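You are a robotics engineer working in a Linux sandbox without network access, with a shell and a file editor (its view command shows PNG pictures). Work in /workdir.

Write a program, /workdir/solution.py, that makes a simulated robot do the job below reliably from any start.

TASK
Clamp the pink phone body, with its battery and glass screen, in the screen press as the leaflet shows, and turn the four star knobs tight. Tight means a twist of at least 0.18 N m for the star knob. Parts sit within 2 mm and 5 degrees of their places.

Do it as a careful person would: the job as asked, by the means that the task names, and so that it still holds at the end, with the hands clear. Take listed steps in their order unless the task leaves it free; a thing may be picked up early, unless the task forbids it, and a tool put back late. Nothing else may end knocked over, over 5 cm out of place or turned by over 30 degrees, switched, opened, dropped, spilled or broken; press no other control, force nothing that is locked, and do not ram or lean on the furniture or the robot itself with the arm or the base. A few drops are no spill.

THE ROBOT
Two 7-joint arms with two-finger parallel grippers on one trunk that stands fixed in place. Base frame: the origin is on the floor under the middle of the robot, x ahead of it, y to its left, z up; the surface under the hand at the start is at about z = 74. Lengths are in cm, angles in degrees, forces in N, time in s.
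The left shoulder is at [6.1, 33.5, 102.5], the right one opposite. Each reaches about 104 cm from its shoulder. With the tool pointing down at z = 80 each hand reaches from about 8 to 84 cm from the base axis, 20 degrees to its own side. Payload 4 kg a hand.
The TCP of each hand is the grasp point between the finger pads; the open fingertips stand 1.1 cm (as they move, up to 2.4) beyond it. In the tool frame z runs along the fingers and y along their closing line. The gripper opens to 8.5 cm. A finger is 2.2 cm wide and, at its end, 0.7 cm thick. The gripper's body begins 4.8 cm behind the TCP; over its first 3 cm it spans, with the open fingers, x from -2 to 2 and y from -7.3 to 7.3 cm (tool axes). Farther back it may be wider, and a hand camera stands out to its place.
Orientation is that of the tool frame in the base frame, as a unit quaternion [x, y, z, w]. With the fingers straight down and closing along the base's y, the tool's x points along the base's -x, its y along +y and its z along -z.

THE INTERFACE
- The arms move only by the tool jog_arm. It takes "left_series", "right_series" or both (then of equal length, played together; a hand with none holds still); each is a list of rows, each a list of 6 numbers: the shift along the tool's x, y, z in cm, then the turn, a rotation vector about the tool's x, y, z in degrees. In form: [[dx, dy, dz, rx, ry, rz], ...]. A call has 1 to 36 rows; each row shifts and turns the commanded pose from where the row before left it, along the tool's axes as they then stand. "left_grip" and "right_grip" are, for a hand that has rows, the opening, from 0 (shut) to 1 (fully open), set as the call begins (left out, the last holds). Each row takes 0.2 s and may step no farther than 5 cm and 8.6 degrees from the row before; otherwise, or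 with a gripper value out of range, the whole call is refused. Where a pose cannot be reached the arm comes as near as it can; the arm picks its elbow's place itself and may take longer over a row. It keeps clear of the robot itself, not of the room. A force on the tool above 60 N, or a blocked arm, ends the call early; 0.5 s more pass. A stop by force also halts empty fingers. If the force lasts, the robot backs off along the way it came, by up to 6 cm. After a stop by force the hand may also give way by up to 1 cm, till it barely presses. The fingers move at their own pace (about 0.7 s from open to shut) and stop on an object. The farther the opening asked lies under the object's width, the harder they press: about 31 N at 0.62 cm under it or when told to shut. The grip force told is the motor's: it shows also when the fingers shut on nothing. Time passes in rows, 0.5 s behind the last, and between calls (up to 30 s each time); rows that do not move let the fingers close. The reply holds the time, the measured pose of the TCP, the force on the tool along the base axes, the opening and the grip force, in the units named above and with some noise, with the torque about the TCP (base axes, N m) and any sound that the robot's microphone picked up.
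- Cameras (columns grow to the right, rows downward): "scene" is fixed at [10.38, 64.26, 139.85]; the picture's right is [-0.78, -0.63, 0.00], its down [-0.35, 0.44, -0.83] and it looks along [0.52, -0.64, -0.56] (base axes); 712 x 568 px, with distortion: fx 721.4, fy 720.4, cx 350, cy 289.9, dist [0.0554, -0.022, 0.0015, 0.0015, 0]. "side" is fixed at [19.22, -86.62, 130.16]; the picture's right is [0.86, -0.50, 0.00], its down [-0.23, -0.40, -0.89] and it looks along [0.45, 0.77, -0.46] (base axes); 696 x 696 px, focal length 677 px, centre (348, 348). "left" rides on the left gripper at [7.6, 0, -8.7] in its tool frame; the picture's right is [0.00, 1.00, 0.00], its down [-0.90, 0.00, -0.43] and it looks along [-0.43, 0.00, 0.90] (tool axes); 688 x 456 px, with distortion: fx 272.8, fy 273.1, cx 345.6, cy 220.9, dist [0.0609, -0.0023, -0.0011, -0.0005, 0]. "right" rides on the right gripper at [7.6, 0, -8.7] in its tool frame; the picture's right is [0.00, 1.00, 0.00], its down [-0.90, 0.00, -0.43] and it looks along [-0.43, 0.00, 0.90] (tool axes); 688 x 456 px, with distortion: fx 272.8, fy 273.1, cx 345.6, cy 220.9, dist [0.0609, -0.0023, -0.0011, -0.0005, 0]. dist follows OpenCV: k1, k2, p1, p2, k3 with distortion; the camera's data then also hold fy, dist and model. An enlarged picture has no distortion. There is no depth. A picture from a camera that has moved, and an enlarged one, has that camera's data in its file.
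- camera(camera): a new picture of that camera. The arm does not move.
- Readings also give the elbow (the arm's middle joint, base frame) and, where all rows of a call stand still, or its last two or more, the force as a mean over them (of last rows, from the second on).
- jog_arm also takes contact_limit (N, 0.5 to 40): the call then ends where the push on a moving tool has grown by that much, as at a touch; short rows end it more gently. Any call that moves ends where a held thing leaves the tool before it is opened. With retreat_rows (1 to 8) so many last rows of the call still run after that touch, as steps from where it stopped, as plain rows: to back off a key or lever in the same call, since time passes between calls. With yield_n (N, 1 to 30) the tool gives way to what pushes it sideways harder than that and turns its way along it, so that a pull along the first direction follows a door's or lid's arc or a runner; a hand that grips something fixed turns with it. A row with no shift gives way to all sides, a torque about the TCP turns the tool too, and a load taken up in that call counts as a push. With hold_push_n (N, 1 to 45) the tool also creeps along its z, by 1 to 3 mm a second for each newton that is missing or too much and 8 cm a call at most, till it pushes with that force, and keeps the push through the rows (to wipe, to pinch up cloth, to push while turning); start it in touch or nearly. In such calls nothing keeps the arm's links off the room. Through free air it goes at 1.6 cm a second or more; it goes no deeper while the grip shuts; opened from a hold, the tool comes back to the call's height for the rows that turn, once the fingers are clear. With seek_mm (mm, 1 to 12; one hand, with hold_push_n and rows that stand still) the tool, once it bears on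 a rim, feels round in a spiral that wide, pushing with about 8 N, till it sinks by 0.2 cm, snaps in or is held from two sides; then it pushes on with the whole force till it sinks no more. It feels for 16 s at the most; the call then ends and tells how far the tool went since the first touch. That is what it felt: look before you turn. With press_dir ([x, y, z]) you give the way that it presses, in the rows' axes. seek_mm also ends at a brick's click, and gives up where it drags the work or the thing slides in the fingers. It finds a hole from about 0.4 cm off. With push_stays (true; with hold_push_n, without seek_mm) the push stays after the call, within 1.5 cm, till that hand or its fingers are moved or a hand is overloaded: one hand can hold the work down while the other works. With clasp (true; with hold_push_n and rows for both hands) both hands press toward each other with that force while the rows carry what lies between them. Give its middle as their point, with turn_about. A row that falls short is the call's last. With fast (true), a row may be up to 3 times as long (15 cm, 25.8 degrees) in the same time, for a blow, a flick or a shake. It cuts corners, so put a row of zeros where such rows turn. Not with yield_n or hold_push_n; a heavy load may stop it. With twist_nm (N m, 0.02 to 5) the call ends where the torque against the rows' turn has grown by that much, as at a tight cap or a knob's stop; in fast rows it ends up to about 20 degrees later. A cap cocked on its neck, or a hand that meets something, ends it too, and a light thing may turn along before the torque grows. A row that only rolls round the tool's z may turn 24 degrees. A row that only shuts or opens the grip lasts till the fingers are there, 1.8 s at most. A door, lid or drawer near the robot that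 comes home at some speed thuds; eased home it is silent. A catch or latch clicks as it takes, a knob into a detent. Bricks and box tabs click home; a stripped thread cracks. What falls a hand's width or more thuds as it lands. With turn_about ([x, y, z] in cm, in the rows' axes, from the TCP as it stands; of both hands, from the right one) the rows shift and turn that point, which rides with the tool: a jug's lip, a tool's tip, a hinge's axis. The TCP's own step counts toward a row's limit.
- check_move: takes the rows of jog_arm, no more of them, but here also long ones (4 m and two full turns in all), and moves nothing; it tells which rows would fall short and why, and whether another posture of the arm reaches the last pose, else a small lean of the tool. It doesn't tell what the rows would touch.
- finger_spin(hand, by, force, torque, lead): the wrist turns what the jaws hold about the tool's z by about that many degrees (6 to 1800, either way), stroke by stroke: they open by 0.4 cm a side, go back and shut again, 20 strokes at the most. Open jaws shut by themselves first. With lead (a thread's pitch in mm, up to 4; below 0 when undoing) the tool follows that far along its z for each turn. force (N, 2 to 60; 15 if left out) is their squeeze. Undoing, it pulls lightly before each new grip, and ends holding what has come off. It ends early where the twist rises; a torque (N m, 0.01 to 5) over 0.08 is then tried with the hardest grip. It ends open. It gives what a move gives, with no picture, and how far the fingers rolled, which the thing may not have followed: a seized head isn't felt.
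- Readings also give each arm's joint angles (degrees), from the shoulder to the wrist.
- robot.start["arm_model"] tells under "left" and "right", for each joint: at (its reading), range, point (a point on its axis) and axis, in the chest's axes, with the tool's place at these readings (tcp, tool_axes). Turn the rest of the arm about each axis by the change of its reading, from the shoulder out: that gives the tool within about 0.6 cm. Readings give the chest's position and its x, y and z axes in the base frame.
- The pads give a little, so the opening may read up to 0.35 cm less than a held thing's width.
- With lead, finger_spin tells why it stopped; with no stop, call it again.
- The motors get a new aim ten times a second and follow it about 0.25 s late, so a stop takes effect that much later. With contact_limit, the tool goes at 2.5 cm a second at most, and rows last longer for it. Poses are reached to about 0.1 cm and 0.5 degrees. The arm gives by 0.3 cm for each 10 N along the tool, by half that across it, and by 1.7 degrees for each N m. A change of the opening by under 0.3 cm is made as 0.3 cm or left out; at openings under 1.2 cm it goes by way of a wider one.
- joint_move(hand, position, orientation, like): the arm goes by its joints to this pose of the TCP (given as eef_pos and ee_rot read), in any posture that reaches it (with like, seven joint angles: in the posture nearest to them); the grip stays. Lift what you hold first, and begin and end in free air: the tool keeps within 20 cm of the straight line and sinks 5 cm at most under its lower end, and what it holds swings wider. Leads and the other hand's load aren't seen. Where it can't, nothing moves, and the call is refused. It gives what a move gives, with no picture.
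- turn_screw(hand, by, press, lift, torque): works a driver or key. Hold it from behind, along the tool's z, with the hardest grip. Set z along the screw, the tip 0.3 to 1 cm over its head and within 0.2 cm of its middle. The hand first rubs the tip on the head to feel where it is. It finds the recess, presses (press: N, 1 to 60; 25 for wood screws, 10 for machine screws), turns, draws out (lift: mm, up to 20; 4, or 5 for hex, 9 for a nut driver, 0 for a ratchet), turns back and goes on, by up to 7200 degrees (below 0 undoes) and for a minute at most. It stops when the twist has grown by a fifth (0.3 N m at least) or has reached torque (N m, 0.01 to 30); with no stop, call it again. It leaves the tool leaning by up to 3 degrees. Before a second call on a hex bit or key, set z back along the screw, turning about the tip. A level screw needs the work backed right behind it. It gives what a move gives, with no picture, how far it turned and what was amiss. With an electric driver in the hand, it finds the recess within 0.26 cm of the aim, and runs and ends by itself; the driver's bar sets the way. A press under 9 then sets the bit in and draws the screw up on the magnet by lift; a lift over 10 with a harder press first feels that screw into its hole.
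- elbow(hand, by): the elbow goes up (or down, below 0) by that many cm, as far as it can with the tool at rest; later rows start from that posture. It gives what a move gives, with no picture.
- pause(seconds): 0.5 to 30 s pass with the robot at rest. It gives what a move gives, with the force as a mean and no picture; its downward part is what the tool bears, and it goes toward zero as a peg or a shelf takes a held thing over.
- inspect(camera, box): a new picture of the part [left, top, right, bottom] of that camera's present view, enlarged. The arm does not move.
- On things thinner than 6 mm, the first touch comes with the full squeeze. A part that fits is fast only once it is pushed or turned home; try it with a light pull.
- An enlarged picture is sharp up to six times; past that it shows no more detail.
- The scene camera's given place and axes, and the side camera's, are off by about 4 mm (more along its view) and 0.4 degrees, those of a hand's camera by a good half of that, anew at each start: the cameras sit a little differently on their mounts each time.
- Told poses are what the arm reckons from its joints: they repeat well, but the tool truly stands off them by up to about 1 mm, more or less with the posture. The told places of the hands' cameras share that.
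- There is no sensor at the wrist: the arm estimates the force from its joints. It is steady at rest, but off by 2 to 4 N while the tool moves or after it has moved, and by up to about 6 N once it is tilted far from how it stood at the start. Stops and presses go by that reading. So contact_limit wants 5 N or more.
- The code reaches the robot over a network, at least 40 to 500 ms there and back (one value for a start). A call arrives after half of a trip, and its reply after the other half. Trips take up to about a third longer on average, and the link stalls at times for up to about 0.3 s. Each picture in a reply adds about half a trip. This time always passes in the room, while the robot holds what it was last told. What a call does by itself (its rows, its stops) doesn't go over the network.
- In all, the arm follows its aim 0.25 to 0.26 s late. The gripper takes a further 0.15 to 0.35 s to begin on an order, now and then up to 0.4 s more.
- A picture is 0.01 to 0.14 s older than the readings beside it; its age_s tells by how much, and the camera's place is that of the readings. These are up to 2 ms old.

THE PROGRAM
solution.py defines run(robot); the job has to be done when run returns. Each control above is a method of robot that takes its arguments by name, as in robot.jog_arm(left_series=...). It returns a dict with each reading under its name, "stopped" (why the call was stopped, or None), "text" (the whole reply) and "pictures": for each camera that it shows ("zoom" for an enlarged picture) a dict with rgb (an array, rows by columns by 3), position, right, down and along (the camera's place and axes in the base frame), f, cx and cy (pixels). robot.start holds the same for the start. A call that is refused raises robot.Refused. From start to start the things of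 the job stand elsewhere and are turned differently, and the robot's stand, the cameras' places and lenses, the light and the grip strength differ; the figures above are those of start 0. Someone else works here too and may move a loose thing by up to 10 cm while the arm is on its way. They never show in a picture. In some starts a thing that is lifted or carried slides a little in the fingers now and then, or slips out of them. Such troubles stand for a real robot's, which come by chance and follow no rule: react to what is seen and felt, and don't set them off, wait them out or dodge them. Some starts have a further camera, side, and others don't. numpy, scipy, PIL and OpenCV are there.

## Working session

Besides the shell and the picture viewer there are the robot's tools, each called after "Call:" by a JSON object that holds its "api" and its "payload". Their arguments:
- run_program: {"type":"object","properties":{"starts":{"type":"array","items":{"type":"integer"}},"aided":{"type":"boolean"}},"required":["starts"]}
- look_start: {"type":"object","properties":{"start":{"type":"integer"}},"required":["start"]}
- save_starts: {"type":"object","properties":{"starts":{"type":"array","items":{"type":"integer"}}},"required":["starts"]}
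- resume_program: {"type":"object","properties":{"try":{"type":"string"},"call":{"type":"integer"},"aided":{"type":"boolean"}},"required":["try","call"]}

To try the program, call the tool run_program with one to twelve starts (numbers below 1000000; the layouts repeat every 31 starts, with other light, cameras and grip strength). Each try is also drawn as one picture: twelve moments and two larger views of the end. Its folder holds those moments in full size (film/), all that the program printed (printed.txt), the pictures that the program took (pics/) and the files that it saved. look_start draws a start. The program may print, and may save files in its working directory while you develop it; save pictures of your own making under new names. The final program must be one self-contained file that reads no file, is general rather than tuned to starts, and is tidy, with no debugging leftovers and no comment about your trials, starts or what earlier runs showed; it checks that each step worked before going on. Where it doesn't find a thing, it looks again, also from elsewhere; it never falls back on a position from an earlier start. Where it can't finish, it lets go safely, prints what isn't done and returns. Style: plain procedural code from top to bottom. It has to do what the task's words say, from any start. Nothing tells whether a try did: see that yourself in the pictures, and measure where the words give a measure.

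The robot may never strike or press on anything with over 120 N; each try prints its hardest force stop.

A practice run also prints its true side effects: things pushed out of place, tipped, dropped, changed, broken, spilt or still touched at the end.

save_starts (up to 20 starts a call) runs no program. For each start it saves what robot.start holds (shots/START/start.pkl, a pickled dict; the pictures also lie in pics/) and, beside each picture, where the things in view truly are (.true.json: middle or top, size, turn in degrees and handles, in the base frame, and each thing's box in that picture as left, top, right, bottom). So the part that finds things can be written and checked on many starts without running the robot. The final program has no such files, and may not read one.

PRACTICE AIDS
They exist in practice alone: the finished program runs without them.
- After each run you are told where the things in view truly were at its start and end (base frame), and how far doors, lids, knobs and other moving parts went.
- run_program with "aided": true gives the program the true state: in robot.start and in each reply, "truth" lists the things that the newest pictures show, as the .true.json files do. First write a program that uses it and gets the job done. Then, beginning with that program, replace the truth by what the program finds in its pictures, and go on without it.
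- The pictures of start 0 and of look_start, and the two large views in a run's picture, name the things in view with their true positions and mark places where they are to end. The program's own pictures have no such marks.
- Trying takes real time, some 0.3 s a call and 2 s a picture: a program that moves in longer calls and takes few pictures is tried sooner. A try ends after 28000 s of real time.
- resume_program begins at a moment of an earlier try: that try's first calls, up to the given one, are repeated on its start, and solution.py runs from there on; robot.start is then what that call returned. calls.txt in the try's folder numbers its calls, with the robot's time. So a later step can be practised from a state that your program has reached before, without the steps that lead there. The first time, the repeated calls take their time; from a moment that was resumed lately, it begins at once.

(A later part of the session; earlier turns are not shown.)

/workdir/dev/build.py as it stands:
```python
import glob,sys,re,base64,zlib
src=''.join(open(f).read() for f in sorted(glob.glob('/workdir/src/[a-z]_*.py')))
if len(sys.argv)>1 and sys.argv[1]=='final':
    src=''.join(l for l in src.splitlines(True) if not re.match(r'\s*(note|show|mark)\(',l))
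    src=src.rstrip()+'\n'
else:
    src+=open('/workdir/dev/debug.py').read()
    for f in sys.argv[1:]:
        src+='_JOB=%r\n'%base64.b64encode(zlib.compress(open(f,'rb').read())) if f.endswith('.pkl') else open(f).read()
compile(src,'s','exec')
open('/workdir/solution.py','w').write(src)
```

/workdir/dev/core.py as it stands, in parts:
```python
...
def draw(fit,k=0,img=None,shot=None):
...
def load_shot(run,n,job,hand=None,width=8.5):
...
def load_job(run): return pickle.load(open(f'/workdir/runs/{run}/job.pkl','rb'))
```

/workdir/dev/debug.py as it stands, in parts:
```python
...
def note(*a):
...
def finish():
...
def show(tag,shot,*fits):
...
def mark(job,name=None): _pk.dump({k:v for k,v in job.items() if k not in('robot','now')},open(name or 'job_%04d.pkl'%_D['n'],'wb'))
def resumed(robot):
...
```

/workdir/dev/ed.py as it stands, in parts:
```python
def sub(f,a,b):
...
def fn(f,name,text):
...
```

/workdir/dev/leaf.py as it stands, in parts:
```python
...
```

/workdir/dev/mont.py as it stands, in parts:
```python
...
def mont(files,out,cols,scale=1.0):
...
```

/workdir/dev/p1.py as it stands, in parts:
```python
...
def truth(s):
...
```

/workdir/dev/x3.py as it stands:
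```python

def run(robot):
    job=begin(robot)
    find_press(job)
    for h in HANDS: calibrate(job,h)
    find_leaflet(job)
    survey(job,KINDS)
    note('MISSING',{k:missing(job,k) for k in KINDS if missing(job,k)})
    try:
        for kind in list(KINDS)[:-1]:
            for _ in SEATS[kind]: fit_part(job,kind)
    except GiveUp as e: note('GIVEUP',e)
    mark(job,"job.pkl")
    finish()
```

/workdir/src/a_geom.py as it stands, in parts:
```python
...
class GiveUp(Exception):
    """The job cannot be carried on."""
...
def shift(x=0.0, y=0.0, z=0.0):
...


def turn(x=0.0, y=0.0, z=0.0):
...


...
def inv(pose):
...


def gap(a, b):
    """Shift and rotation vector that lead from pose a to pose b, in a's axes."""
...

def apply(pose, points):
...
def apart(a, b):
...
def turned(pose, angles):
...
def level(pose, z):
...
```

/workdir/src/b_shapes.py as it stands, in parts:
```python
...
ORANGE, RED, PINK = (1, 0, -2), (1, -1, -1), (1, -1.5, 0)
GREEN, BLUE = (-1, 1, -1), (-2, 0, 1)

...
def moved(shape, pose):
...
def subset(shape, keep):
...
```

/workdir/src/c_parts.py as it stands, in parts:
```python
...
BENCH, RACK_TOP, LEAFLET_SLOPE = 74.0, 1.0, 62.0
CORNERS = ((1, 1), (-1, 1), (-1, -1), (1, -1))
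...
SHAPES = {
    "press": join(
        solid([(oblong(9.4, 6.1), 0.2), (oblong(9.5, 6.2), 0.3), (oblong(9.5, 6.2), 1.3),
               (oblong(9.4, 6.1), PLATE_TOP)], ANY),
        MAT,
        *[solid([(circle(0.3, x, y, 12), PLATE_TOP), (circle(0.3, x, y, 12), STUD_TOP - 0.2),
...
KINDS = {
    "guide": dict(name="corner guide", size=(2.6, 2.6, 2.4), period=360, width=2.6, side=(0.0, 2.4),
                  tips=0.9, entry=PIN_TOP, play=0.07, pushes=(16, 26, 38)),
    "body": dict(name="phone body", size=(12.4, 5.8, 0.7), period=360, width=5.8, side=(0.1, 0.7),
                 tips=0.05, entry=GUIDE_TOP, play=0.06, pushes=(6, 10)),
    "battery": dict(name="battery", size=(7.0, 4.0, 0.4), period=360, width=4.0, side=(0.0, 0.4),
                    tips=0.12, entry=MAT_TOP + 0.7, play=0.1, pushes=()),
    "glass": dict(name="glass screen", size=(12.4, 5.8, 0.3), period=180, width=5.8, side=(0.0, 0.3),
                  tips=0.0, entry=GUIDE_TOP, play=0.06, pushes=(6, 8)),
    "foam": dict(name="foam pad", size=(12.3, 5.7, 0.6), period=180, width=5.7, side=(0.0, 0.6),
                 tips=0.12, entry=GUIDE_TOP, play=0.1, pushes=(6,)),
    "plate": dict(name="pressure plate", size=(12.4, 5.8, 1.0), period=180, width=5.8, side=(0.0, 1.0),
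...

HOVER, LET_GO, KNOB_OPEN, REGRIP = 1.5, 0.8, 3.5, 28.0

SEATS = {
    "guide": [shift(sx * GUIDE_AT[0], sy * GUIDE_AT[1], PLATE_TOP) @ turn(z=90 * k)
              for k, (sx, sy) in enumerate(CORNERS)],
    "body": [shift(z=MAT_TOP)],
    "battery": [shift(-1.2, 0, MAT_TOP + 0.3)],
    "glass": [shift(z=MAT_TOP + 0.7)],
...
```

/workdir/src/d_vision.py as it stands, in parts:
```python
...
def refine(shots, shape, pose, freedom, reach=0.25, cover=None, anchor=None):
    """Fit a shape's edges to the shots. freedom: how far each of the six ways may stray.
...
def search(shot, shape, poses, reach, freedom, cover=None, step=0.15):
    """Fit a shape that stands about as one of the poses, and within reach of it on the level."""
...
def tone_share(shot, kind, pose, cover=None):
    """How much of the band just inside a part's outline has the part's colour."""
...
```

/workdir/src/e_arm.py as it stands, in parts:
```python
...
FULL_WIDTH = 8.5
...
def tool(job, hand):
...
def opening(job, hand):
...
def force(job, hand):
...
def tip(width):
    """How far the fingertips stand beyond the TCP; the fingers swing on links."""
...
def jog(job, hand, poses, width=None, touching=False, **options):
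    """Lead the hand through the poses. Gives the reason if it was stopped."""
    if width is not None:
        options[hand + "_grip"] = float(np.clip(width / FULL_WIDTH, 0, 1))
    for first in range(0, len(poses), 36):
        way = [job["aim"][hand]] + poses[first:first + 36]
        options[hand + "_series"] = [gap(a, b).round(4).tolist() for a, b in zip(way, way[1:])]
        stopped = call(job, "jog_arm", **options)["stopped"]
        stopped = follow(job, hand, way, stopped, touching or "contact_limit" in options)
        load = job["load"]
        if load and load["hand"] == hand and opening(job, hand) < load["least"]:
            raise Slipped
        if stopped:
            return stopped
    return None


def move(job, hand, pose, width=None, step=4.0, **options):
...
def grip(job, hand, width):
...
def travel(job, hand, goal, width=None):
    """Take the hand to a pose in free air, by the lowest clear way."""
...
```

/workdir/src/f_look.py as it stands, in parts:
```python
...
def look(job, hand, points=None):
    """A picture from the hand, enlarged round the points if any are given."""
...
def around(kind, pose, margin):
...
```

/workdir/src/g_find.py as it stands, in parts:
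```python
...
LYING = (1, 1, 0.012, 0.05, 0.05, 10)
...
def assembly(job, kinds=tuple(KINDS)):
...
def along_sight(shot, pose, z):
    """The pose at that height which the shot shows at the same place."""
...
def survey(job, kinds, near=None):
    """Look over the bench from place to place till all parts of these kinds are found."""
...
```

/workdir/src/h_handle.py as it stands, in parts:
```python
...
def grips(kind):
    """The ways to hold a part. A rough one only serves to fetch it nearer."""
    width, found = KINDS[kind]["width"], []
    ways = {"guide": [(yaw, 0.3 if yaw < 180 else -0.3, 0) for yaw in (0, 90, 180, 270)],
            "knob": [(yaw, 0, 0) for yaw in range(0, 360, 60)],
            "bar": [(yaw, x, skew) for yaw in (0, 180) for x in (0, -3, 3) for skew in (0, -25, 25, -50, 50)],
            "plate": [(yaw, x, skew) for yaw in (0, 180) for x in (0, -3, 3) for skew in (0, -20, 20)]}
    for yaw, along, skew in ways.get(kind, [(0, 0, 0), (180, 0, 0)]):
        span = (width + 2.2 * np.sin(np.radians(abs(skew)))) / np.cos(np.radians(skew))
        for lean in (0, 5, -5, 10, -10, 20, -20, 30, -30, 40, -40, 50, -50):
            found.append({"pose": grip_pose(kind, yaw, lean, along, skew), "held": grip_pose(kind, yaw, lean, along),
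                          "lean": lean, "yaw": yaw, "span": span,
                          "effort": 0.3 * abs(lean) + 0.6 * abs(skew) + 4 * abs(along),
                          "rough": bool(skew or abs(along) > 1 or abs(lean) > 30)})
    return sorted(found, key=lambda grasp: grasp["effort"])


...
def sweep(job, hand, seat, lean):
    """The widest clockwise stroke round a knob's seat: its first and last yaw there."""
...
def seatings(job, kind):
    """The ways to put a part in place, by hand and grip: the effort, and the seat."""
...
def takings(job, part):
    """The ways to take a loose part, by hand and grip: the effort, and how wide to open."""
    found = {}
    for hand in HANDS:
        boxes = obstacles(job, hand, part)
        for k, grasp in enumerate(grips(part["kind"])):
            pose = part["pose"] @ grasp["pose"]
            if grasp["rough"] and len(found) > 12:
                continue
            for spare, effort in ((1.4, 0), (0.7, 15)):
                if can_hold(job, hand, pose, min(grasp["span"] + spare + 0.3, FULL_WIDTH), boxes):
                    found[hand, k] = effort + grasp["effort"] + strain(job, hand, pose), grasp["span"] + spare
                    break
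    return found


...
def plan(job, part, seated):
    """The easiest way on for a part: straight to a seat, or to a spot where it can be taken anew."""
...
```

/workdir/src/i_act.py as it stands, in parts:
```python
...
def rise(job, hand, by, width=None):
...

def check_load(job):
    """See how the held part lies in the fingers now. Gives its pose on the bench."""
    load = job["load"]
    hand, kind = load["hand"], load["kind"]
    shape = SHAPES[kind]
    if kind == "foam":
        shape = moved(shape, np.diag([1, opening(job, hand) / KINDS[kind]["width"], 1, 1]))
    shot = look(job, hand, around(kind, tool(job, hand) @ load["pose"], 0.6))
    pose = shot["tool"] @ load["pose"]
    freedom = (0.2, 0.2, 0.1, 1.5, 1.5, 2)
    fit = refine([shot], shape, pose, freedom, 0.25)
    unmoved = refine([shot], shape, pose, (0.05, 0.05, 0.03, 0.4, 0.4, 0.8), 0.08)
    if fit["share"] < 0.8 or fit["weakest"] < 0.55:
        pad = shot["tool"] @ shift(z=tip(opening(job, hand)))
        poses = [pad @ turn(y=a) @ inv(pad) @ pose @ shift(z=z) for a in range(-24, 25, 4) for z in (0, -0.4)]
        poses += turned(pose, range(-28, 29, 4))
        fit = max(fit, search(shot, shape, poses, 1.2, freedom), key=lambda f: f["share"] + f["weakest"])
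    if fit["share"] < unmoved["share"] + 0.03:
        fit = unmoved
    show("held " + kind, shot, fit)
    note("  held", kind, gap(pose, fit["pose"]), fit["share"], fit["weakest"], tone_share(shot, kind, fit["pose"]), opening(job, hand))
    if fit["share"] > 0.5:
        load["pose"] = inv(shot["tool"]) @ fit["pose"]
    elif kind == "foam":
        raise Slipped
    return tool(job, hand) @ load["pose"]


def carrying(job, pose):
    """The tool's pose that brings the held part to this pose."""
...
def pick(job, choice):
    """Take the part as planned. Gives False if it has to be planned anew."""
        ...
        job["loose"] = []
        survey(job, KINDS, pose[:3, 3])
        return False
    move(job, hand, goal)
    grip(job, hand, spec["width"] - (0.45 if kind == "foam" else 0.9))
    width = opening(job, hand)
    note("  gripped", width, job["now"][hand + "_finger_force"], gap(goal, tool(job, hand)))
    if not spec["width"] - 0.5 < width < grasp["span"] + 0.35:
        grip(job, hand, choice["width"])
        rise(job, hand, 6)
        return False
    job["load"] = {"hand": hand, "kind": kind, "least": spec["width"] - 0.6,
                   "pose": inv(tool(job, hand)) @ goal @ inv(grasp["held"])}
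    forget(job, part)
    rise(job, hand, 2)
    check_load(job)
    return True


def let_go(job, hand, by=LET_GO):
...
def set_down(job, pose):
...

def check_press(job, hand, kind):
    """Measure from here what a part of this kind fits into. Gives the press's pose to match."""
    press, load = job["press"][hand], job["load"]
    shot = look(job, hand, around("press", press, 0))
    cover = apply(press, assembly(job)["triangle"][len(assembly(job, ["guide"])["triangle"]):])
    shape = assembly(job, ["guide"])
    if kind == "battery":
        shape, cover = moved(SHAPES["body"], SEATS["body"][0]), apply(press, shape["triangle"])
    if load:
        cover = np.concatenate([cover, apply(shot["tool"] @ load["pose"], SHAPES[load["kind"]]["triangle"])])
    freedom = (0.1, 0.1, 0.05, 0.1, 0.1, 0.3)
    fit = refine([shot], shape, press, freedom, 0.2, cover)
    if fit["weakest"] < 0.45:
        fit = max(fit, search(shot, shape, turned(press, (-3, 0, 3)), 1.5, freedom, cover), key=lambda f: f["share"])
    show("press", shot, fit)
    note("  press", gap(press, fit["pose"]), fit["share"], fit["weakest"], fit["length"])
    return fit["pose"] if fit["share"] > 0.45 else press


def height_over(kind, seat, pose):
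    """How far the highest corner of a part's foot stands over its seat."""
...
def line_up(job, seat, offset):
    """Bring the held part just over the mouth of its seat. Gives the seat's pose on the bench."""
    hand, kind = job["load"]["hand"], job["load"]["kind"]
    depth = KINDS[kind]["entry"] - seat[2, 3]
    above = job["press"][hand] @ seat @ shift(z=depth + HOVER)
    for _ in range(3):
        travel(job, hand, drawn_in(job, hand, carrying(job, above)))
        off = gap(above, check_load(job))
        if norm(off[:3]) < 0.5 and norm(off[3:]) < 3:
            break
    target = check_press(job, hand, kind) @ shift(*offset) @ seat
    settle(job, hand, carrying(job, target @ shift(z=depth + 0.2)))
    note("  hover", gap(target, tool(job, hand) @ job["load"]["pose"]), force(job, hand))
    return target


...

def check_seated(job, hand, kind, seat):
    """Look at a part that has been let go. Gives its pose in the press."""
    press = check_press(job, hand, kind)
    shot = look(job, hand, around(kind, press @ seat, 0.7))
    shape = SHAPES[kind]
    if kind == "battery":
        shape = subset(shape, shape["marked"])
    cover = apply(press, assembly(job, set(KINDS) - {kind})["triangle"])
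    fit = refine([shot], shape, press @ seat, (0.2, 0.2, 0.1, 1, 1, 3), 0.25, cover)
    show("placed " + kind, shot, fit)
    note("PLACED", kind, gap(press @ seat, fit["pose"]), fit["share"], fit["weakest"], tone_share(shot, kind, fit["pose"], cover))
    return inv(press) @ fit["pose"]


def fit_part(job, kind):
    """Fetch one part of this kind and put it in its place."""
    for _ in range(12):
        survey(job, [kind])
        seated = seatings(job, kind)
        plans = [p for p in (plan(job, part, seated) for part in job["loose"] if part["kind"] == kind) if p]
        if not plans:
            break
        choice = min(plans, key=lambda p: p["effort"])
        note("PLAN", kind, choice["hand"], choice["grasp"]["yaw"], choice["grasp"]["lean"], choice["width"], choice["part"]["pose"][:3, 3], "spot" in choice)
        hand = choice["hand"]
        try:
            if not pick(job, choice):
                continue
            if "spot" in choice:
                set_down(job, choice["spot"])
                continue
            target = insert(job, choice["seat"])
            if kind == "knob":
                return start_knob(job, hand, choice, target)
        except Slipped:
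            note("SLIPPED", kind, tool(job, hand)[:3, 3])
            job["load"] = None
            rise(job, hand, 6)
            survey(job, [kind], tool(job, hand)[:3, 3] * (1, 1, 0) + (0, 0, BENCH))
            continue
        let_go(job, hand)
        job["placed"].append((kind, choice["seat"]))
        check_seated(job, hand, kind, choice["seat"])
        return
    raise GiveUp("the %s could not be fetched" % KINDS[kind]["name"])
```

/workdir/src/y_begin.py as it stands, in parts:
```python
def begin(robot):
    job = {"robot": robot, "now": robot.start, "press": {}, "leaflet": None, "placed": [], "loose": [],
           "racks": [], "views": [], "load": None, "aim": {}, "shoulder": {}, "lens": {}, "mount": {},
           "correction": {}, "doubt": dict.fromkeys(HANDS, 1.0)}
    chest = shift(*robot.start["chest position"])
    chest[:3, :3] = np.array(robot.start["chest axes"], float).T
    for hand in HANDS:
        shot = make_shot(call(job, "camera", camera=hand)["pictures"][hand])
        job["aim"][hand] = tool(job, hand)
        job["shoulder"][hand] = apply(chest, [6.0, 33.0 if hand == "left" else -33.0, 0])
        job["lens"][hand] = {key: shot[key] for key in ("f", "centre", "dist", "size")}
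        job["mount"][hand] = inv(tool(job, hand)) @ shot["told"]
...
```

```bash
cd /workdir && python - <<'EOF'
import sys;sys.path.insert(0,'dev')
from ed import *
sub('b_shapes.py','GREEN, BLUE = (-1, 1, -1), (-2, 0, 1)','GREEN, BLUE = (-1, 1, -0.2), (-2, 0, 1)')
sub('e_arm.py','''        if load and load["hand"] == hand and opening(job, hand) < load["least"]:
            raise Slipped
''','''        if load and (opening(job, load["hand"]) < load["least"] or "left the tool" in str(stopped)):
            raise Slipped
''')
sub('h_handle.py','''"effort": 0.3 * abs(lean) + 0.6 * abs(skew) + 4 * abs(along),''','''"effort": 0.3 * abs(lean) + (1.2 if 10 < abs(lean) < 30 else 0.6) * abs(skew) + 4 * abs(along),''')
sub('h_handle.py','''            if grasp["rough"] and len(found) > 12:''','''            if grasp["rough"] and len(found) > 12 or job["misses"].count((part["kind"], hand, k)) > 1:''')
sub('y_begin.py','"racks": [], ','"racks": [], "misses": [], ')
fn('i_act.py','check_load','''
def check_load(job):
    """See how the held part lies in the fingers now. Gives its pose on the bench."""
    load = job["load"]
    hand, kind = load["hand"], load["kind"]
    shape = SHAPES[kind]
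    if kind == "foam":
        shape = moved(shape, np.diag([1, opening(job, hand) / KINDS[kind]["width"], 1, 1]))
    shot = look(job, hand, around(kind, tool(job, hand) @ load["pose"], 0.6))
    pose = shot["tool"] @ load["pose"] @ inv(load.get("bias", np.eye(4)))
    freedom = (0.2, 0.2, 0.1, 1.5, 1.5, 2)
    fit = refine([shot], shape, pose, freedom, 0.25)
    unmoved = refine([shot], shape, pose, (0.05, 0.05, 0.03, 0.4, 0.4, 0.8), 0.08)
    if fit["share"] < 0.8 or fit["weakest"] < 0.55:
        pad = shot["tool"] @ shift(z=tip(opening(job, hand)))
        poses = [pad @ turn(y=a) @ inv(pad) @ pose @ shift(z=z) for a in range(-24, 25, 4) for z in (0, -0.4)]
        poses += turned(pose, range(-28, 29, 4))
        fit = max(fit, search(shot, shape, poses, 1.2, freedom), key=lambda f: f["share"] + f["weakest"])
    if fit["share"] < unmoved["share"] + 0.03:
        fit = unmoved
    show("held " + kind, shot, fit)
    note("  held", kind, gap(pose, fit["pose"]), fit["share"], fit["weakest"], tone_share(shot, kind, fit["pose"]), opening(job, hand))
    if fit["share"] > 0.5:
        # One picture tells the distance poorly; the height at which the part was taken tells it better.
        slid = abs(fit["pose"][2, 3] - pose[2, 3]) > 0.16
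        load.setdefault("bias", np.eye(4) if slid else inv(fit["pose"]) @ along_sight(shot, fit["pose"], pose[2, 3]))
        load["pose"] = inv(shot["tool"]) @ fit["pose"] @ load["bias"]
    return tool(job, hand) @ load["pose"]
''')
sub('i_act.py','''        grip(job, hand, choice["width"])
        rise(job, hand, 6)
        return False''','''        job["misses"].append((kind, *choice["way"]))
        grip(job, hand, choice["width"])
        rise(job, hand, 6)
        return False''')
fn('i_act.py','check_press','''
def check_press(job, hand, kind, seat):
    """Measure from here what a part of this kind fits into. Gives the press's pose to match."""
    press, load = job["press"][hand], job["load"]
    shot = look(job, hand, around("press", press, 0))
    cover = apply(press, assembly(job)["triangle"][len(assembly(job, ["guide"])["triangle"]):])
    shape = assembly(job, ["guide"])
    if kind == "battery":
        shape, cover = moved(SHAPES["body"], SEATS["body"][0]), apply(press, shape["triangle"])
    if load:
        cover = np.concatenate([cover, apply(shot["tool"] @ load["pose"], SHAPES[load["kind"]]["triangle"])])
    mouth = shift(*seat[:2, 3], KINDS[kind]["entry"])
    shape, freedom = moved(shape, inv(mouth)), (0.1, 0.1, 0.004, 0.1, 0.1, 0.3)
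    fit = refine([shot], shape, press @ mouth, freedom, 0.2, cover)
    if fit["weakest"] < 0.45:
        poses = [pose @ mouth for pose in turned(press, (-3, 0, 3))]
        fit = max(fit, search(shot, shape, poses, 1.5, freedom, cover), key=lambda f: f["share"])
    show("press", shot, fit)
    note("  press", gap(press @ mouth, fit["pose"]), fit["share"], fit["weakest"], fit["length"])
    return fit["pose"] @ inv(mouth) if fit["share"] > 0.45 else press
''')
sub('i_act.py','target = check_press(job, hand, kind) @','target = check_press(job, hand, kind, seat) @')
fn('i_act.py','insert','''
def push_down(job, hand, pose, newtons):
    """Go down to the pose and on till the hand pushes with that force, then ease off."""
    if not move(job, hand, shift(z=-newtons / 14) @ pose, step=0.15, contact_limit=newtons):
        slack = tool(job, hand)[2, 3] - job["aim"][hand][2, 3]
        move(job, hand, shift(z=slack - 0.05) @ job["aim"][hand], touching=True)


def insert(job, seat):
    """Lower the held part into its seat and push it home; where it catches, try a little to the side."""
    hand, kind = job["load"]["hand"], job["load"]["kind"]
    spec = KINDS[kind]
    depth = spec["entry"] - seat[2, 3]
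    for offset in spec["play"] * FEELING:
        target = line_up(job, seat, offset)
        move(job, hand, carrying(job, target @ shift(z=max(depth - 0.5, -0.1))), step=0.1,
             contact_limit=10 if kind == "guide" else 6)
        note("  entered", gap(target, tool(job, hand) @ job["load"]["pose"]), depth, force(job, hand))
        if kind == "battery":
            return
        if height_over(kind, target, check_load(job)) < depth - 0.2:
            if kind == "foam":
                move(job, hand, carrying(job, target @ shift(z=0.1)), step=0.15, contact_limit=6)
                return
            for push in spec["pushes"]:
                push_down(job, hand, carrying(job, target), push)
                note("  pushed", push, gap(target, tool(job, hand) @ job["load"]["pose"]), force(job, hand))
                height = height_over(kind, target, check_load(job))
                if height < 0.12:
                    break
            if height < 0.3:
                return
        note("RETRY", kind)
        rise(job, hand, 1.5)
    raise GiveUp("the %s does not go into its place" % spec["name"])


def tamp(job, hand, point, newtons):
    """Press on a point with the fingertips. Gives how far over it they came to rest."""
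    pose = job["aim"][hand]
    tips = apply(pose, [(x, 0, tip(TAMPING)) for x in (-1.1, 0, 1.1)])
    goal = shift(*(point - np.r_[tips[1, :2], tips[:, 2].min()])) @ pose
    travel(job, hand, shift(z=max(pose[2, 3] - goal[2, 3], 1.0)) @ goal, TAMPING)
    move(job, hand, shift(z=0.9) @ goal, step=1.0)
    push_down(job, hand, goal, newtons)
    height = tool(job, hand)[2, 3] - goal[2, 3]
    note("  tamped", newtons, height)
    rise(job, hand, 1)
    return height


def press_battery(job, hand, target):
    """The battery is a push fit: press it flush, in the middle and at both ends."""
    for newtons in (15, 25, 36):
        if max([tamp(job, hand, apply(target, (x, 0, 0.4)), newtons) for x in (0, -1.6, 1.6)][1:]) < 0.07:
            break
    rise(job, hand, 6, 6.0)
''')
fn('i_act.py','check_seated','''
def look_at_seat(job, hand, kind, seat):
    """Look for a part that has been let go over a seat. Gives the seat's pose, and the part's or None."""
    target = check_press(job, hand, kind, seat) @ seat
    shot = look(job, hand, around(kind, target, 0.7))
    shape = subset(SHAPES[kind], SHAPES[kind]["marked"]) if kind == "battery" else SHAPES[kind]
    cover = apply(target @ inv(seat), assembly(job)["triangle"])
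    fit = max((refine([shot], shape, target @ shift(z=z), (0.2, 0.2, 0.1, 1, 1, 3), reach, cover)
               for z, reach in ((0, 0.12), (0, 0.3), (0.3, 0.2))), key=lambda fit: fit["share"])
    show("placed " + kind, shot, fit)
    note("PLACED", kind, gap(target, fit["pose"]), fit["share"], fit["weakest"], tone_share(shot, kind, fit["pose"], cover))
    there = fit["share"] > 0.55 and tone_share(shot, kind, fit["pose"], cover) > 0.3
    return target, fit["pose"] if there else None


def check_seated(job, hand, kind, seat):
    """Tell whether the part has ended in its seat; one that lies beside it is noted as loose."""
    target, pose = look_at_seat(job, hand, kind, seat)
    if kind == "battery" and pose is not None and apart(pose, target) < 0.2:
        press_battery(job, hand, target)
        target, pose = look_at_seat(job, hand, kind, seat)
    if pose is None:
        return False
    if apart(pose, target) < 0.25 and height_over(kind, target, pose) < (0.25 if kind == "battery" else 0.4):
        job["placed"].append((kind, seat))
        return True
    note("UNSEATED", kind)
    job["loose"].append({"kind": kind, "pose": pose})
    return False
''')
fn('i_act.py','fit_part','''
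def fit_part(job, kind):
    """Fetch one part of this kind and put it in its place."""
    for _ in range(14):
        mark(job)
        survey(job, [kind])
        seated = seatings(job, kind)
        plans = [p for p in (plan(job, part, seated) for part in job["loose"] if part["kind"] == kind) if p]
        if not plans:
            break
        choice = min(plans, key=lambda p: p["effort"])
        note("PLAN", kind, choice["hand"], choice["grasp"]["yaw"], choice["grasp"]["lean"], choice["width"], choice["part"]["pose"][:3, 3], "spot" in choice)
        hand = choice["hand"]
        try:
            if not pick(job, choice):
                continue
            if "spot" in choice:
                set_down(job, choice["spot"])
                continue
            insert(job, choice["seat"])
            let_go(job, hand)
            last = job["press"][hand] @ choice["seat"]
        except Slipped:
            note("SLIPPED", kind, tool(job, hand)[:3, 3])
            last, job["load"] = tool(job, hand) @ job["load"]["pose"], None
            rise(job, hand, 6)
            grip(job, hand, FULL_WIDTH)
        over_seat = "seat" in choice and apart(last, job["press"][hand] @ choice["seat"]) < 2
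        if over_seat and check_seated(job, hand, kind, choice["seat"]):
            return
        survey(job, [kind], level(last, BENCH)[:3, 3])
    raise GiveUp("the %s could not be fetched" % KINDS[kind]["name"])
''')
sub('c_parts.py','HOVER, LET_GO, KNOB_OPEN, REGRIP = 1.5, 0.8, 3.5, 28.0','''HOVER, LET_GO, KNOB_OPEN, TAMPING, REGRIP = 1.5, 0.8, 3.5, 1.6, 28.0
FEELING = np.array([(0, 0), (0, 0), (1, 0), (-1, 0), (0, 1), (0, -1), *CORNERS,
                    (2, 0), (-2, 0), (0, 2), (0, -2), *(1.8 * np.array(CORNERS))])''')
sub('c_parts.py','pushes=(16, 26, 38)','pushes=(12, 22, 34)')
sub('c_parts.py','play=0.1, pushes=(6,))','play=0.1, pushes=())')
sub('c_parts.py','pushes=(6, 8)','pushes=(5,)')
EOF
python dev/build.py dev/x3.py
```

```text
(no output)
```

Call:
{"api": "run_program", "payload": {"starts": [10,5,3]}}

```text
start 10: the program ran to its end; ended at 665 s after 413 calls; force stops 0; side effects: none; picture: runs/013_start10/film.png
truly, at the start (base frame, cm): corner guide middle [82.4, 10.4, 75.2], turned -92.0 degrees; corner guide middle [82.7, -7.4, 75.2], turned -152.0 degrees; corner guide middle [83.8, -39.2, 75.2], turned 110.0 degrees; corner guide middle [49.7, -32.3, 75.2], turned -164.0 degrees; pink phone body middle [51.7, 13.8, 75.3], turned 20.0 degrees; slim battery middle [54.8, 5.3, 75.2], turned 20.0 degrees; glass screen middle [72.8, 21.8, 75.1], turned -8.0 degrees; foam pad middle [71.5, 12.9, 75.3], turned -8.0 degrees; pressure plate middle [56.5, -13.4, 74.5], turned 111.0 degrees; cross bar middle [76.4, -19.5, 74.5], turned 89.0 degrees; cross bar middle [63.7, -30.5, 74.5], turned -84.0 degrees; star knob middle [66.8, -35.5, 75.0], turned -116.0 degrees; star knob middle [49.0, -26.3, 75.0], turned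 -116.0 degrees; star knob middle [75.1, -31.0, 75.0], turned 105.0 degrees; star knob middle [74.6, -38.4, 75.0], turned 99.0 degrees; parts rest middle [53.3, 9.5, 74.5], turned -70.0 degrees
truly, at the end (base frame, cm): corner guide middle [73.2, 1.0, 76.6], turned 0.0 degrees; corner guide middle [73.2, -11.0, 76.6], turned -90.0 degrees; corner guide middle [67.8, 1.0, 76.6], turned 90.0 degrees; corner guide middle [67.8, -11.0, 76.6], turned 180.0 degrees; pink phone body middle [70.5, -5.0, 75.9], turned -90.0 degrees; slim battery middle [70.6, -3.8, 76.0], turned -90.0 degrees; glass screen middle [70.5, -5.0, 76.4], turned -90.0 degrees; foam pad middle [70.5, -4.9, 76.8], turned -90.0 degrees; pressure plate middle [70.6, -4.9, 77.7], turned 90.0 degrees; cross bar middle [70.6, -1.3, 78.7], turned 90.0 degrees; cross bar middle [70.6, -8.6, 78.7], turned -90.0 degrees; star knob middle [66.8, -35.5, 75.0], turned -116.0 degrees; star knob middle [49.0, -26.3, 75.0], turned -116.0 degrees; star knob middle [75.1, -31.0, 75.0], turned 105.0 degrees; star knob middle [74.6, -38.4, 75.0], turned 99.0 degrees; press base middle [70.5, -5.0, 76.9], turned -90.0 degrees
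[64 95s] MISSING {}; [108 170s] RETRY guide; [118 182s] RETRY guide cpu 31 real 618

start 5: the program ran to its end; ended at 546 s after 338 calls; force stops 0; side effects: none; picture: runs/013_start5/film.png
truly, at the start (base frame, cm): corner guide middle [41.6, -25.4, 75.2], turned -6.0 degrees; corner guide middle [40.9, 5.9, 75.2], turned 179.0 degrees; corner guide middle [73.5, -18.4, 75.2], turned 69.0 degrees; corner guide middle [49.5, 1.6, 75.2], turned -164.0 degrees; pink phone body middle [42.4, 30.2, 75.3], turned 14.0 degrees; slim battery middle [44.6, 21.5, 75.2], turned 14.0 degrees; glass screen middle [69.5, 40.0, 75.1], turned -2.0 degrees; foam pad middle [69.2, 31.0, 75.3], turned -2.0 degrees; pressure plate middle [64.0, -23.5, 74.5], turned -67.0 degrees; cross bar middle [72.7, 18.7, 74.5], turned -15.0 degrees; cross bar middle [82.8, -19.0, 74.5], turned 155.0 degrees; star knob middle [58.6, -10.0, 75.0], turned 122.0 degrees; star knob middle [43.1, -14.8, 75.0], turned -162.0 degrees; star knob middle [72.9, -2.4, 75.0], turned -99.0 degrees; star knob middle [46.1, -24.4, 75.0], turned -98.0 degrees; purple cell middle [52.4, -36.5, 77.6], turned -90.0 degrees
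truly, at the end (base frame, cm): corner guide middle [63.2, 15.9, 76.6], turned 0.0 degrees; corner guide middle [63.2, 4.0, 76.6], turned -90.0 degrees; corner guide middle [57.8, 15.9, 76.6], turned 92.0 degrees; corner guide middle [57.9, 4.0, 76.6], turned -180.0 degrees; pink phone body middle [60.6, 9.9, 75.9], turned -90.0 degrees; slim battery middle [60.6, 11.1, 76.1], turned -90.0 degrees; glass screen middle [62.0, 14.7, 77.9], turned -86.0 degrees; foam pad middle [69.2, 31.0, 75.3], turned -2.0 degrees; pressure plate middle [64.0, -23.5, 74.5], turned -67.0 degrees; cross bar middle [72.7, 18.7, 74.5], turned -15.0 degrees; cross bar middle [82.8, -19.0, 74.5], turned 155.0 degrees; star knob middle [58.6, -10.0, 75.0], turned 122.0 degrees; star knob middle [43.1, -14.8, 75.0], turned -162.0 degrees; star knob middle [72.9, -2.4, 75.0], turned -99.0 degrees; star knob middle [46.1, -24.4, 75.0], turned -98.0 degrees; purple cell middle [52.4, -44.5, 77.6], turned -90.0 degrees
[70 90s] MISSING {}; [246 354s] SLIPPED glass [60.79 10.69 82.85]; [338 545s] GIVEUP the glass screen could not be fetched cpu 56 real 498

start 3: the program ran to its end; ended at 336 s after 244 calls; force stops 0; side effects: none; picture: runs/013_start3/film.png
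truly, at the start (base frame, cm): corner guide middle [53.0, -3.2, 75.2], turned -74.0 degrees; corner guide middle [78.0, -31.5, 75.2], turned -11.0 degrees; corner guide middle [78.8, -9.2, 75.2], turned -153.0 degrees; corner guide middle [66.7, -14.0, 75.2], turned 49.0 degrees; pink phone body middle [59.0, 28.1, 75.3], turned 13.0 degrees; slim battery middle [61.1, 19.4, 75.2], turned 13.0 degrees; glass screen middle [75.0, 24.8, 75.1], turned 0.0 degrees; foam pad middle [75.0, 15.8, 75.3], turned 0.0 degrees; pressure plate middle [45.3, -32.4, 74.5], turned 166.0 degrees; cross bar middle [53.7, -18.9, 74.5], turned 14.0 degrees; cross bar middle [71.4, -25.1, 74.5], turned -88.0 degrees; star knob middle [70.5, -33.9, 75.0], turned 72.0 degrees; star knob middle [57.4, -31.9, 75.0], turned -146.0 degrees; star knob middle [74.6, -18.5, 75.0], turned 12.0 degrees; star knob middle [87.6, -26.8, 75.0], turned 139.0 degrees; purple cell middle [57.4, -46.5, 77.6], turned -90.0 degrees
truly, at the end (base frame, cm): corner guide middle [68.2, -6.0, 76.6], turned -90.0 degrees; corner guide middle [62.9, -6.0, 76.6], turned 180.0 degrees; corner guide middle [68.2, 5.9, 76.6], turned 0.0 degrees; corner guide middle [62.9, 6.0, 76.6], turned 90.0 degrees; pink phone body middle [65.6, -0.1, 75.9], turned -90.0 degrees; slim battery middle [65.6, 1.1, 76.1], turned -90.0 degrees; glass screen middle [75.0, 24.8, 75.1], turned 0.0 degrees; foam pad middle [75.0, 15.8, 75.3], turned 0.0 degrees; pressure plate middle [45.3, -32.4, 74.5], turned 166.0 degrees; cross bar middle [53.7, -18.9, 74.5], turned 14.0 degrees; cross bar middle [71.4, -25.1, 74.5], turned -88.0 degrees; star knob middle [70.5, -33.9, 75.0], turned 72.0 degrees; star knob middle [57.4,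 -31.9, 75.0], turned -146.0 degrees; star knob middle [74.6, -18.5, 75.0], turned 12.0 degrees; star knob middle [87.6, -26.8, 75.0], turned 139.0 degrees; press base middle [65.5, 0.0, 76.9], turned -90.0 degrees
[65 81s] MISSING {}; [244 335s] GIVEUP the glass screen could not be fetched cpu 24 real 313
```

```bash
cd /workdir && cat > dev/lg <<'EOF'
#!/bin/bash
# lg run from to
awk -v a=$2 -v b=$3 '{n=substr($1,2)+0; if(n>=a&&n<=b)print}' /workdir/runs/$1/log.txt | sed 's/  */ /g; s/ (.* hand): the / /; s/; the commanded.*//; s/force on the tool changed by as much as was asked/force/; s/\[ /[/g; s/ \]/]/g; s/ [0-9]*s\]/]/; s/-0\. /0 /g; s/0\. /0 /g' | cut -c1-${4:-130}
EOF
chmod +x dev/lg; dev/lg 013_start5 195 260; dev/lg 013_start3 38 66 | grep -v "guide\|knob"; dev/lg 013_start3 215 244; dev/lg 013_start10 95 135
```

```text
[197] press [0.02 -0.04 0 0.06 0.24 -0.11] 0.61 0.42 175.6
[198] PLACED body [0.01 0 0.01 0.51 -0.06 0.06] 0.79 0.36 0.61
[198] PLAN battery left 180 0 5.4 [44.53 21.47 74.85] False
[200] sight battery [44.6 21.5 74.86] [0.08 0.02 0.01 0 0.01 -0.1] 0.89 0.81 46.09 0.71
[206] gripped 3.99 36.8 [0.02 0.02 0 0 0 0.02]
[208] held battery [0 -0.02 0.01 0.01 0.27 -0.08] 0.94 0.9 0.73 3.99
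[210] held battery [0 0.01 0 0 0.06 -0.14] 0.81 0.74 0.54 3.99
[211] press [0.02 -0.03 0 0 0.03 -0.03] 0.86 0.65 34.54
[215] hover [0 -0.03 0.6 -0.05 0.03 0.01] [-2.1 -1.6 -0.2]
[216] <jog_arm> stopped in row 8 force
[216] entered [0 0.02 0.27 0.36 0.12 0.01] 0.4 [-1.2 -1.2 0.5]
[219] press [0.02 -0.01 0 0.01 0.09 0.02] 0.77 0.62 59.63
[220] PLACED battery [0 -0.02 0.19 -0.14 -0.13 0.24] 0.9 0.9 0.56
[223] <jog_arm> stopped in row 14 force
[223] tamped 15 -0.08
[227] <jog_arm> stopped in row 14 force
[227] tamped 15 -0.06
[231] <jog_arm> stopped in row 14 force
[231] tamped 15 -0.08
[234] press [0.04 0.08 0 0.02 0.06 -0.03] 0.81 0.53 57.14
[235] PLACED battery [0.02 0.01 -0.1 0.18 0.09 0.11] 0.9 0.9 0.53
[235] PLAN glass left 180 0 7.2 [69.49 40.06 74.84] False
[237] sight glass [69.45 40 74.86] [-0.04 -0.05 0.01 0 0 -0.05] 0.86 0.81 44.95 1.0
[243] gripped 5.81 36.4 [0 -0.04 -0.03 0 0.23 0.21]
[245] held glass [-0.01 0.03 -0.06 0.16 0.32 -0.27] 0.96 0.95 1.0 5.81
[246] <jog_arm> stopped in row 13 held thing left the tool
[246] SLIPPED glass [60.79 10.69 82.85]
[249] press [0.02 -0.05 -0.01 -0.05 0.06 0.06] 0.61 0.59 173.39
[250] PLACED glass [0.05 0.09 -0.18 0.33 -0.43 -0.01] 0.52 0.09 0.32
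[255] sight glass [69.27 39.4 74.86] [-0.23 -0.08 0 0 0 0.47] 0.45 0.08 35.52 0.4
[41] sight body [58.97 28.1 74.93] [0.02 0.04 -0.03 0 0.01 0.04] 0.9 0.76 62.57 1.0
[42] sight foam [75.01 15.78 74.93] [-0.07 0.05 0.01 0 0 0.18] 0.74 0.66 35.97 1.0
[44] sight glass [75.13 24.94 73.94] [0.13 0.15 -0.97 0 -0.02 -0.31] 0.75 0.47 44.95 1.0
[45] sight battery [61.04 19.32 74.93] [0.03 0.04 0 0 0 -0.04] 0.89 0.87 46.09 0.71
[52] sight plate [45.34 -32.4 73.91] [0.01 0 -0.02 0 0 -0.12] 0.95 0.89 35.87 1.0
[60] sight bar [71.52 -25.12 73.92] [0 0.01 0 -0.01 -0.01 -0.04] 0.86 0.65 35.83 1.0
[61] sight bar [53.71 -18.91 73.92] [0.01 -0.01 0.01 0 0 -0.05] 0.95 0.84 31.97 1.0
[65] MISSING {}
[215] gripped 4.0 31.6 [0.03 0.01 -0.05 0.01 -0.11 -0.28]
[217] held battery [0.01 -0.01 0 -0.16 0.06 0.24] 0.92 0.88 0.58 4.0
[219] held battery [0 0 0 -0.02 0.04 0.04] 0.84 0.82 0.54 4.0
[220] press [-0.04 0.02 0 0 -0.02 -0.19] 0.81 0.55 37.61
[224] hover [0 0 0.66 0.03 -0.07 0.03] [-0.5 -0.4 1.1]
[225] <jog_arm> stopped in row 8 force
[225] entered [0.01 0.04 0.28 0.03 -0.07 0.03] 0.4 [-1. -0.6 3.]
[228] press [-0.07 -0.01 0 0.01 0.11 -0.19] 0.77 0.56 62.57
[229] PLACED battery [0 0.03 0.19 -0.12 -0.25 0.2] 0.88 0.89 0.58
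[232] <jog_arm> stopped in row 14 force
[232] tamped 15 0.17
[236] <jog_arm> stopped in row 14 force
[236] tamped 15 0.03
[240] <jog_arm> stopped in row 14 force
[240] tamped 15 -0.04
[243] press [0 0.17 0 0.02 0.2 0.03] 0.78 0.52 57.2
[244] PLACED battery [0.05 0 -0.1 0.02 -0.03 0.18] 0.88 0.88 0.58
[244] GIVEUP the glass screen could not be fetched
[97] gripped 2.6 25.5 [0.06 0 0.02 0.25 -0.1 0.02]
[99] held guide [0.03 -0.04 -0.01 0.06 0.01 0.29] 0.95 0.88 1.0 2.6
[101] held guide [0 0 -0.01 -0.06 -0.04 0.11] 0.97 0.93 1.0 2.6
[102] press [-0.01 -0.01 0 -0.12 0.22 0.23] 0.79 0.73 128.34
[106] hover [0.05 0.02 1.08 0.01 0.17 0.08] [-0.6 -0.3 -0.7]
[107] entered [0.04 0.03 0.77 0.17 0.17 0.06] 0.9 [-2.3 -2.8 3.4]
[108] held guide [0 0 -0.01 0.01 0.01 0.02] 0.97 0.94 1.0 2.6
[108] RETRY guide
[111] held guide [0 0 -0.01 -0.05 0.04 0.06] 0.97 0.93 1.0 2.6
[112] press [0 -0.01 0 -0.09 0.23 0.24] 0.79 0.72 129.68
[116] hover [-0.06 0.02 1.12 0.08 0.05 -0.02] [-0.4 1.4 -0.1]
[117] entered [0.04 0.01 0.73 0.02 0.13 0.15] 0.9 [-1.8 0.3 4.3]
[118] held guide [0 0 -0.01 0.03 0.09 0.] 0.98 0.96 1.0 2.6
[118] RETRY guide
[121] held guide [0 0 -0.01 -0.06 0.04 -0.06] 0.97 0.94 1.0 2.6
[122] press [-0.03 0.01 0 -0.1 0.27 0.21] 0.8 0.72 129.38
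[126] hover [0.03 0 1.1 0.06 0.14 -0.05] [-1.7 -0.9 -1.4]
[127] entered [-0.02 0 0.45 0.06 0.14 -0.05] 0.9 [-1.5 -1. -0.5]
[128] held guide [0 0 -0.01 0.04 0.04 0.06] 0.97 0.95 1.0 2.6
[130] pushed 12 [-0.01 0 -0.07 0.1 0.17 0.01] [-1.2 -0.5 0.3]
[131] held guide [0.01 0 -0.01 0.12 -0.06 0.03] 0.84 0.76 1.0 2.6
[134] press [-0.04 -0.01 0 -0.04 0.31 0.18] 0.77 0.69 137.6
[135] PLACED guide [0.02 0 -0.03 0.29 -0.05 0.58] 0.92 0.88 1.0
[135] PLAN guide right 90 20 4.0 [84.04 -39.2 73.97] True
```

View /workdir/runs/013_start5/film.png

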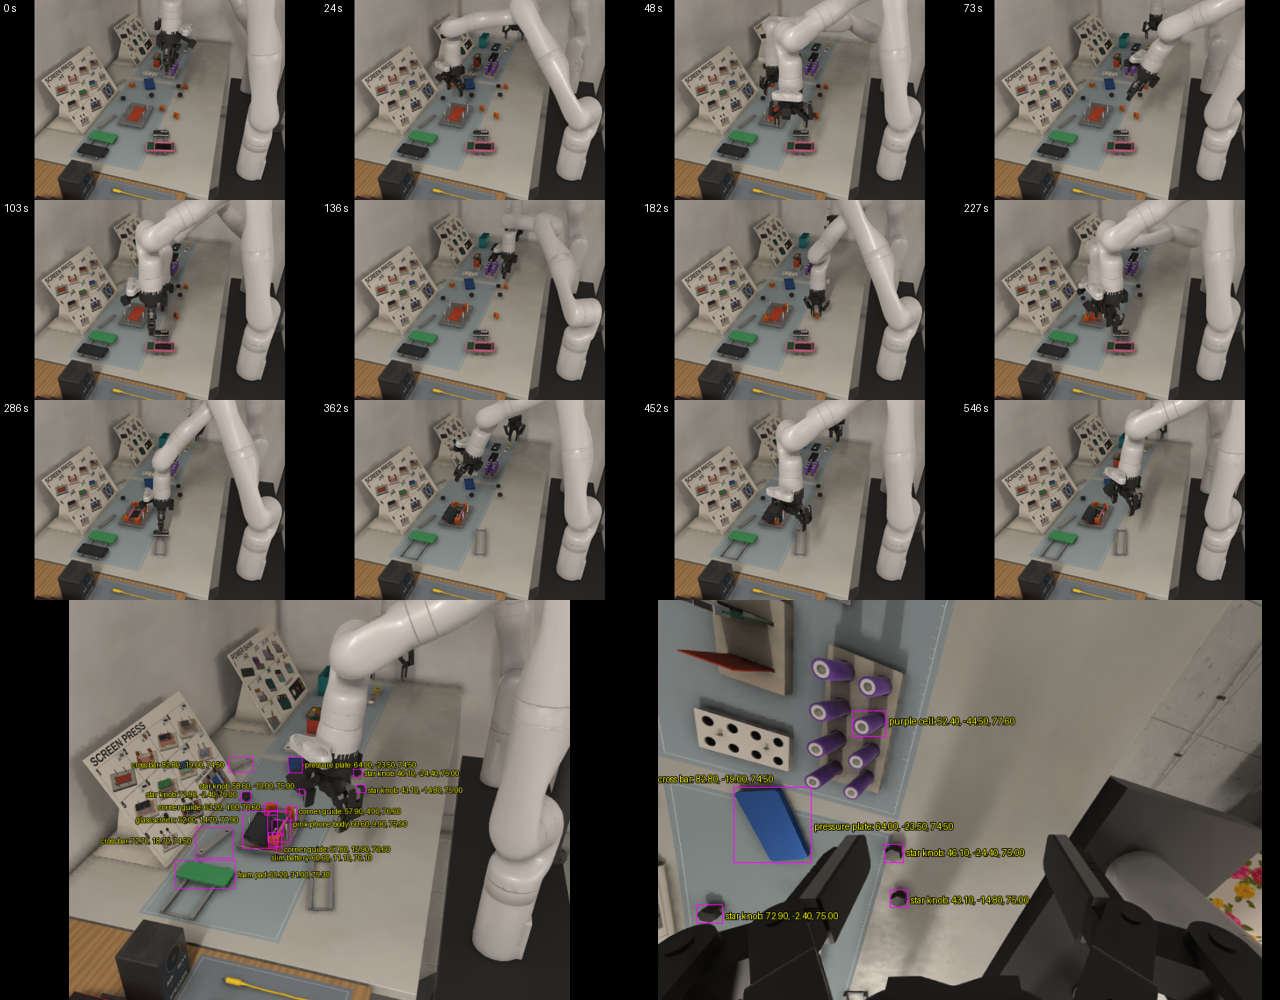

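```bash
cd /workdir && cat > dev/t4.py <<'EOF'
from p1 import *
job=load_job('013_start3');ims=[]
sh=load_shot('013_start3',44,job,'left')
B=shift(z=-.08)@[p for p in truth(3) if p['kind']=='glass'][0]['pose']
f=refine([sh],SHAPES['glass'],B,LYING,.15);print(gap(B,f['pose']),f['share'],f['weakest']);ims.append(draw(f))
for z in (74.92,73.92):
    f=search(sh,SHAPES['glass'],turned(along_sight(sh,B,z),(-3,0,3)),.9,LYING);print(gap(B,f['pose']),f['share'],f['weakest']);ims.append(draw(f))
mont(ims,'view/a.png',3,.9)
EOF
python dev/t4.py
cat > dev/x6.py <<'EOF'
def twist(job,hand,axis):
    return job['now'][hand+'_ft_torque'][2]+np.cross(tool(job,hand)[:3,3]-axis[:3,3],force(job,hand))[2]
def run(robot):
    job=resumed(robot);kind='knob';K=[]
    for _ in range(4):
        seated=seatings(job,kind)
        while True:
            choice=min([p for p in (plan(job,part,seated) for part in job['loose']) if p],key=lambda p:p['effort'])
            hand=choice['hand']
            note("PLAN", kind, hand, choice["grasp"]["yaw"], choice["grasp"]["lean"], choice["width"], "spot" in choice)
            if not pick(job,choice): continue
            if 'spot' not in choice: break
            set_down(job,choice['spot'])
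        seat=choice['seat'];lean=choice['grasp']['lean']
        first,last=sweep(job,hand,seat,lean)
        target=line_up(job,seat,(0,0))
        def rep(t,s=None): print(t,bool(s),gap(target,tool(job,hand)@L)[:3],force(job,hand),round(twist(job,hand,target),2),opening(job,hand),job['now'][hand+'_joint angles'][6])
        L=job['load']['pose'];print(hand,seat[:2,3],lean,round(first-last));rep('hover')
        s=move(job,hand,carrying(job,target@shift(z=.3)),step=.1,touching=True);rep('down',s)
        n=int((first-last)//8)
        for k in range(0,n,8):
            s=jog(job,hand,[carrying(job,target@shift(z=.3)@turn(z=-8*j)) for j in range(k+1,min(k+8,n)+1)],touching=True);rep('turn',s)
        for z in (.55,.8,1.0,.55):
            s=move(job,hand,carrying(job,target@shift(z=z)@turn(z=-8*n)),step=.1,touching=True);rep('pull %.2f'%z,s)
        print('seen',gap(target,check_load(job)))
        job['load']=None;grip(job,hand,KNOB_OPEN);rep('open');rise(job,hand,5)
        job['placed'].append((kind,seat@shift(z=.5)));K.append(dict(hand=hand,seat=seat,target=target,L=L,n=n,lean=lean))
    job['K']=K
    mark(job,'job.pkl');finish()
EOF
python dev/build.py runs/013_start10/job.pkl dev/x6.py
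```

```text
[ 0.014 -0.031 -0.016 -0.001  0.037  0.221] 0.8723581186803895 0.8393089916002782
[ 0.012  0.149 -0.016 -0.003  0.031  0.241] 0.7659961207056788 0.7659244933845394
[ 0.132  0.137 -0.996 -0.003 -0.021  0.192] 0.7554082356630727 0.47352756392234835
```

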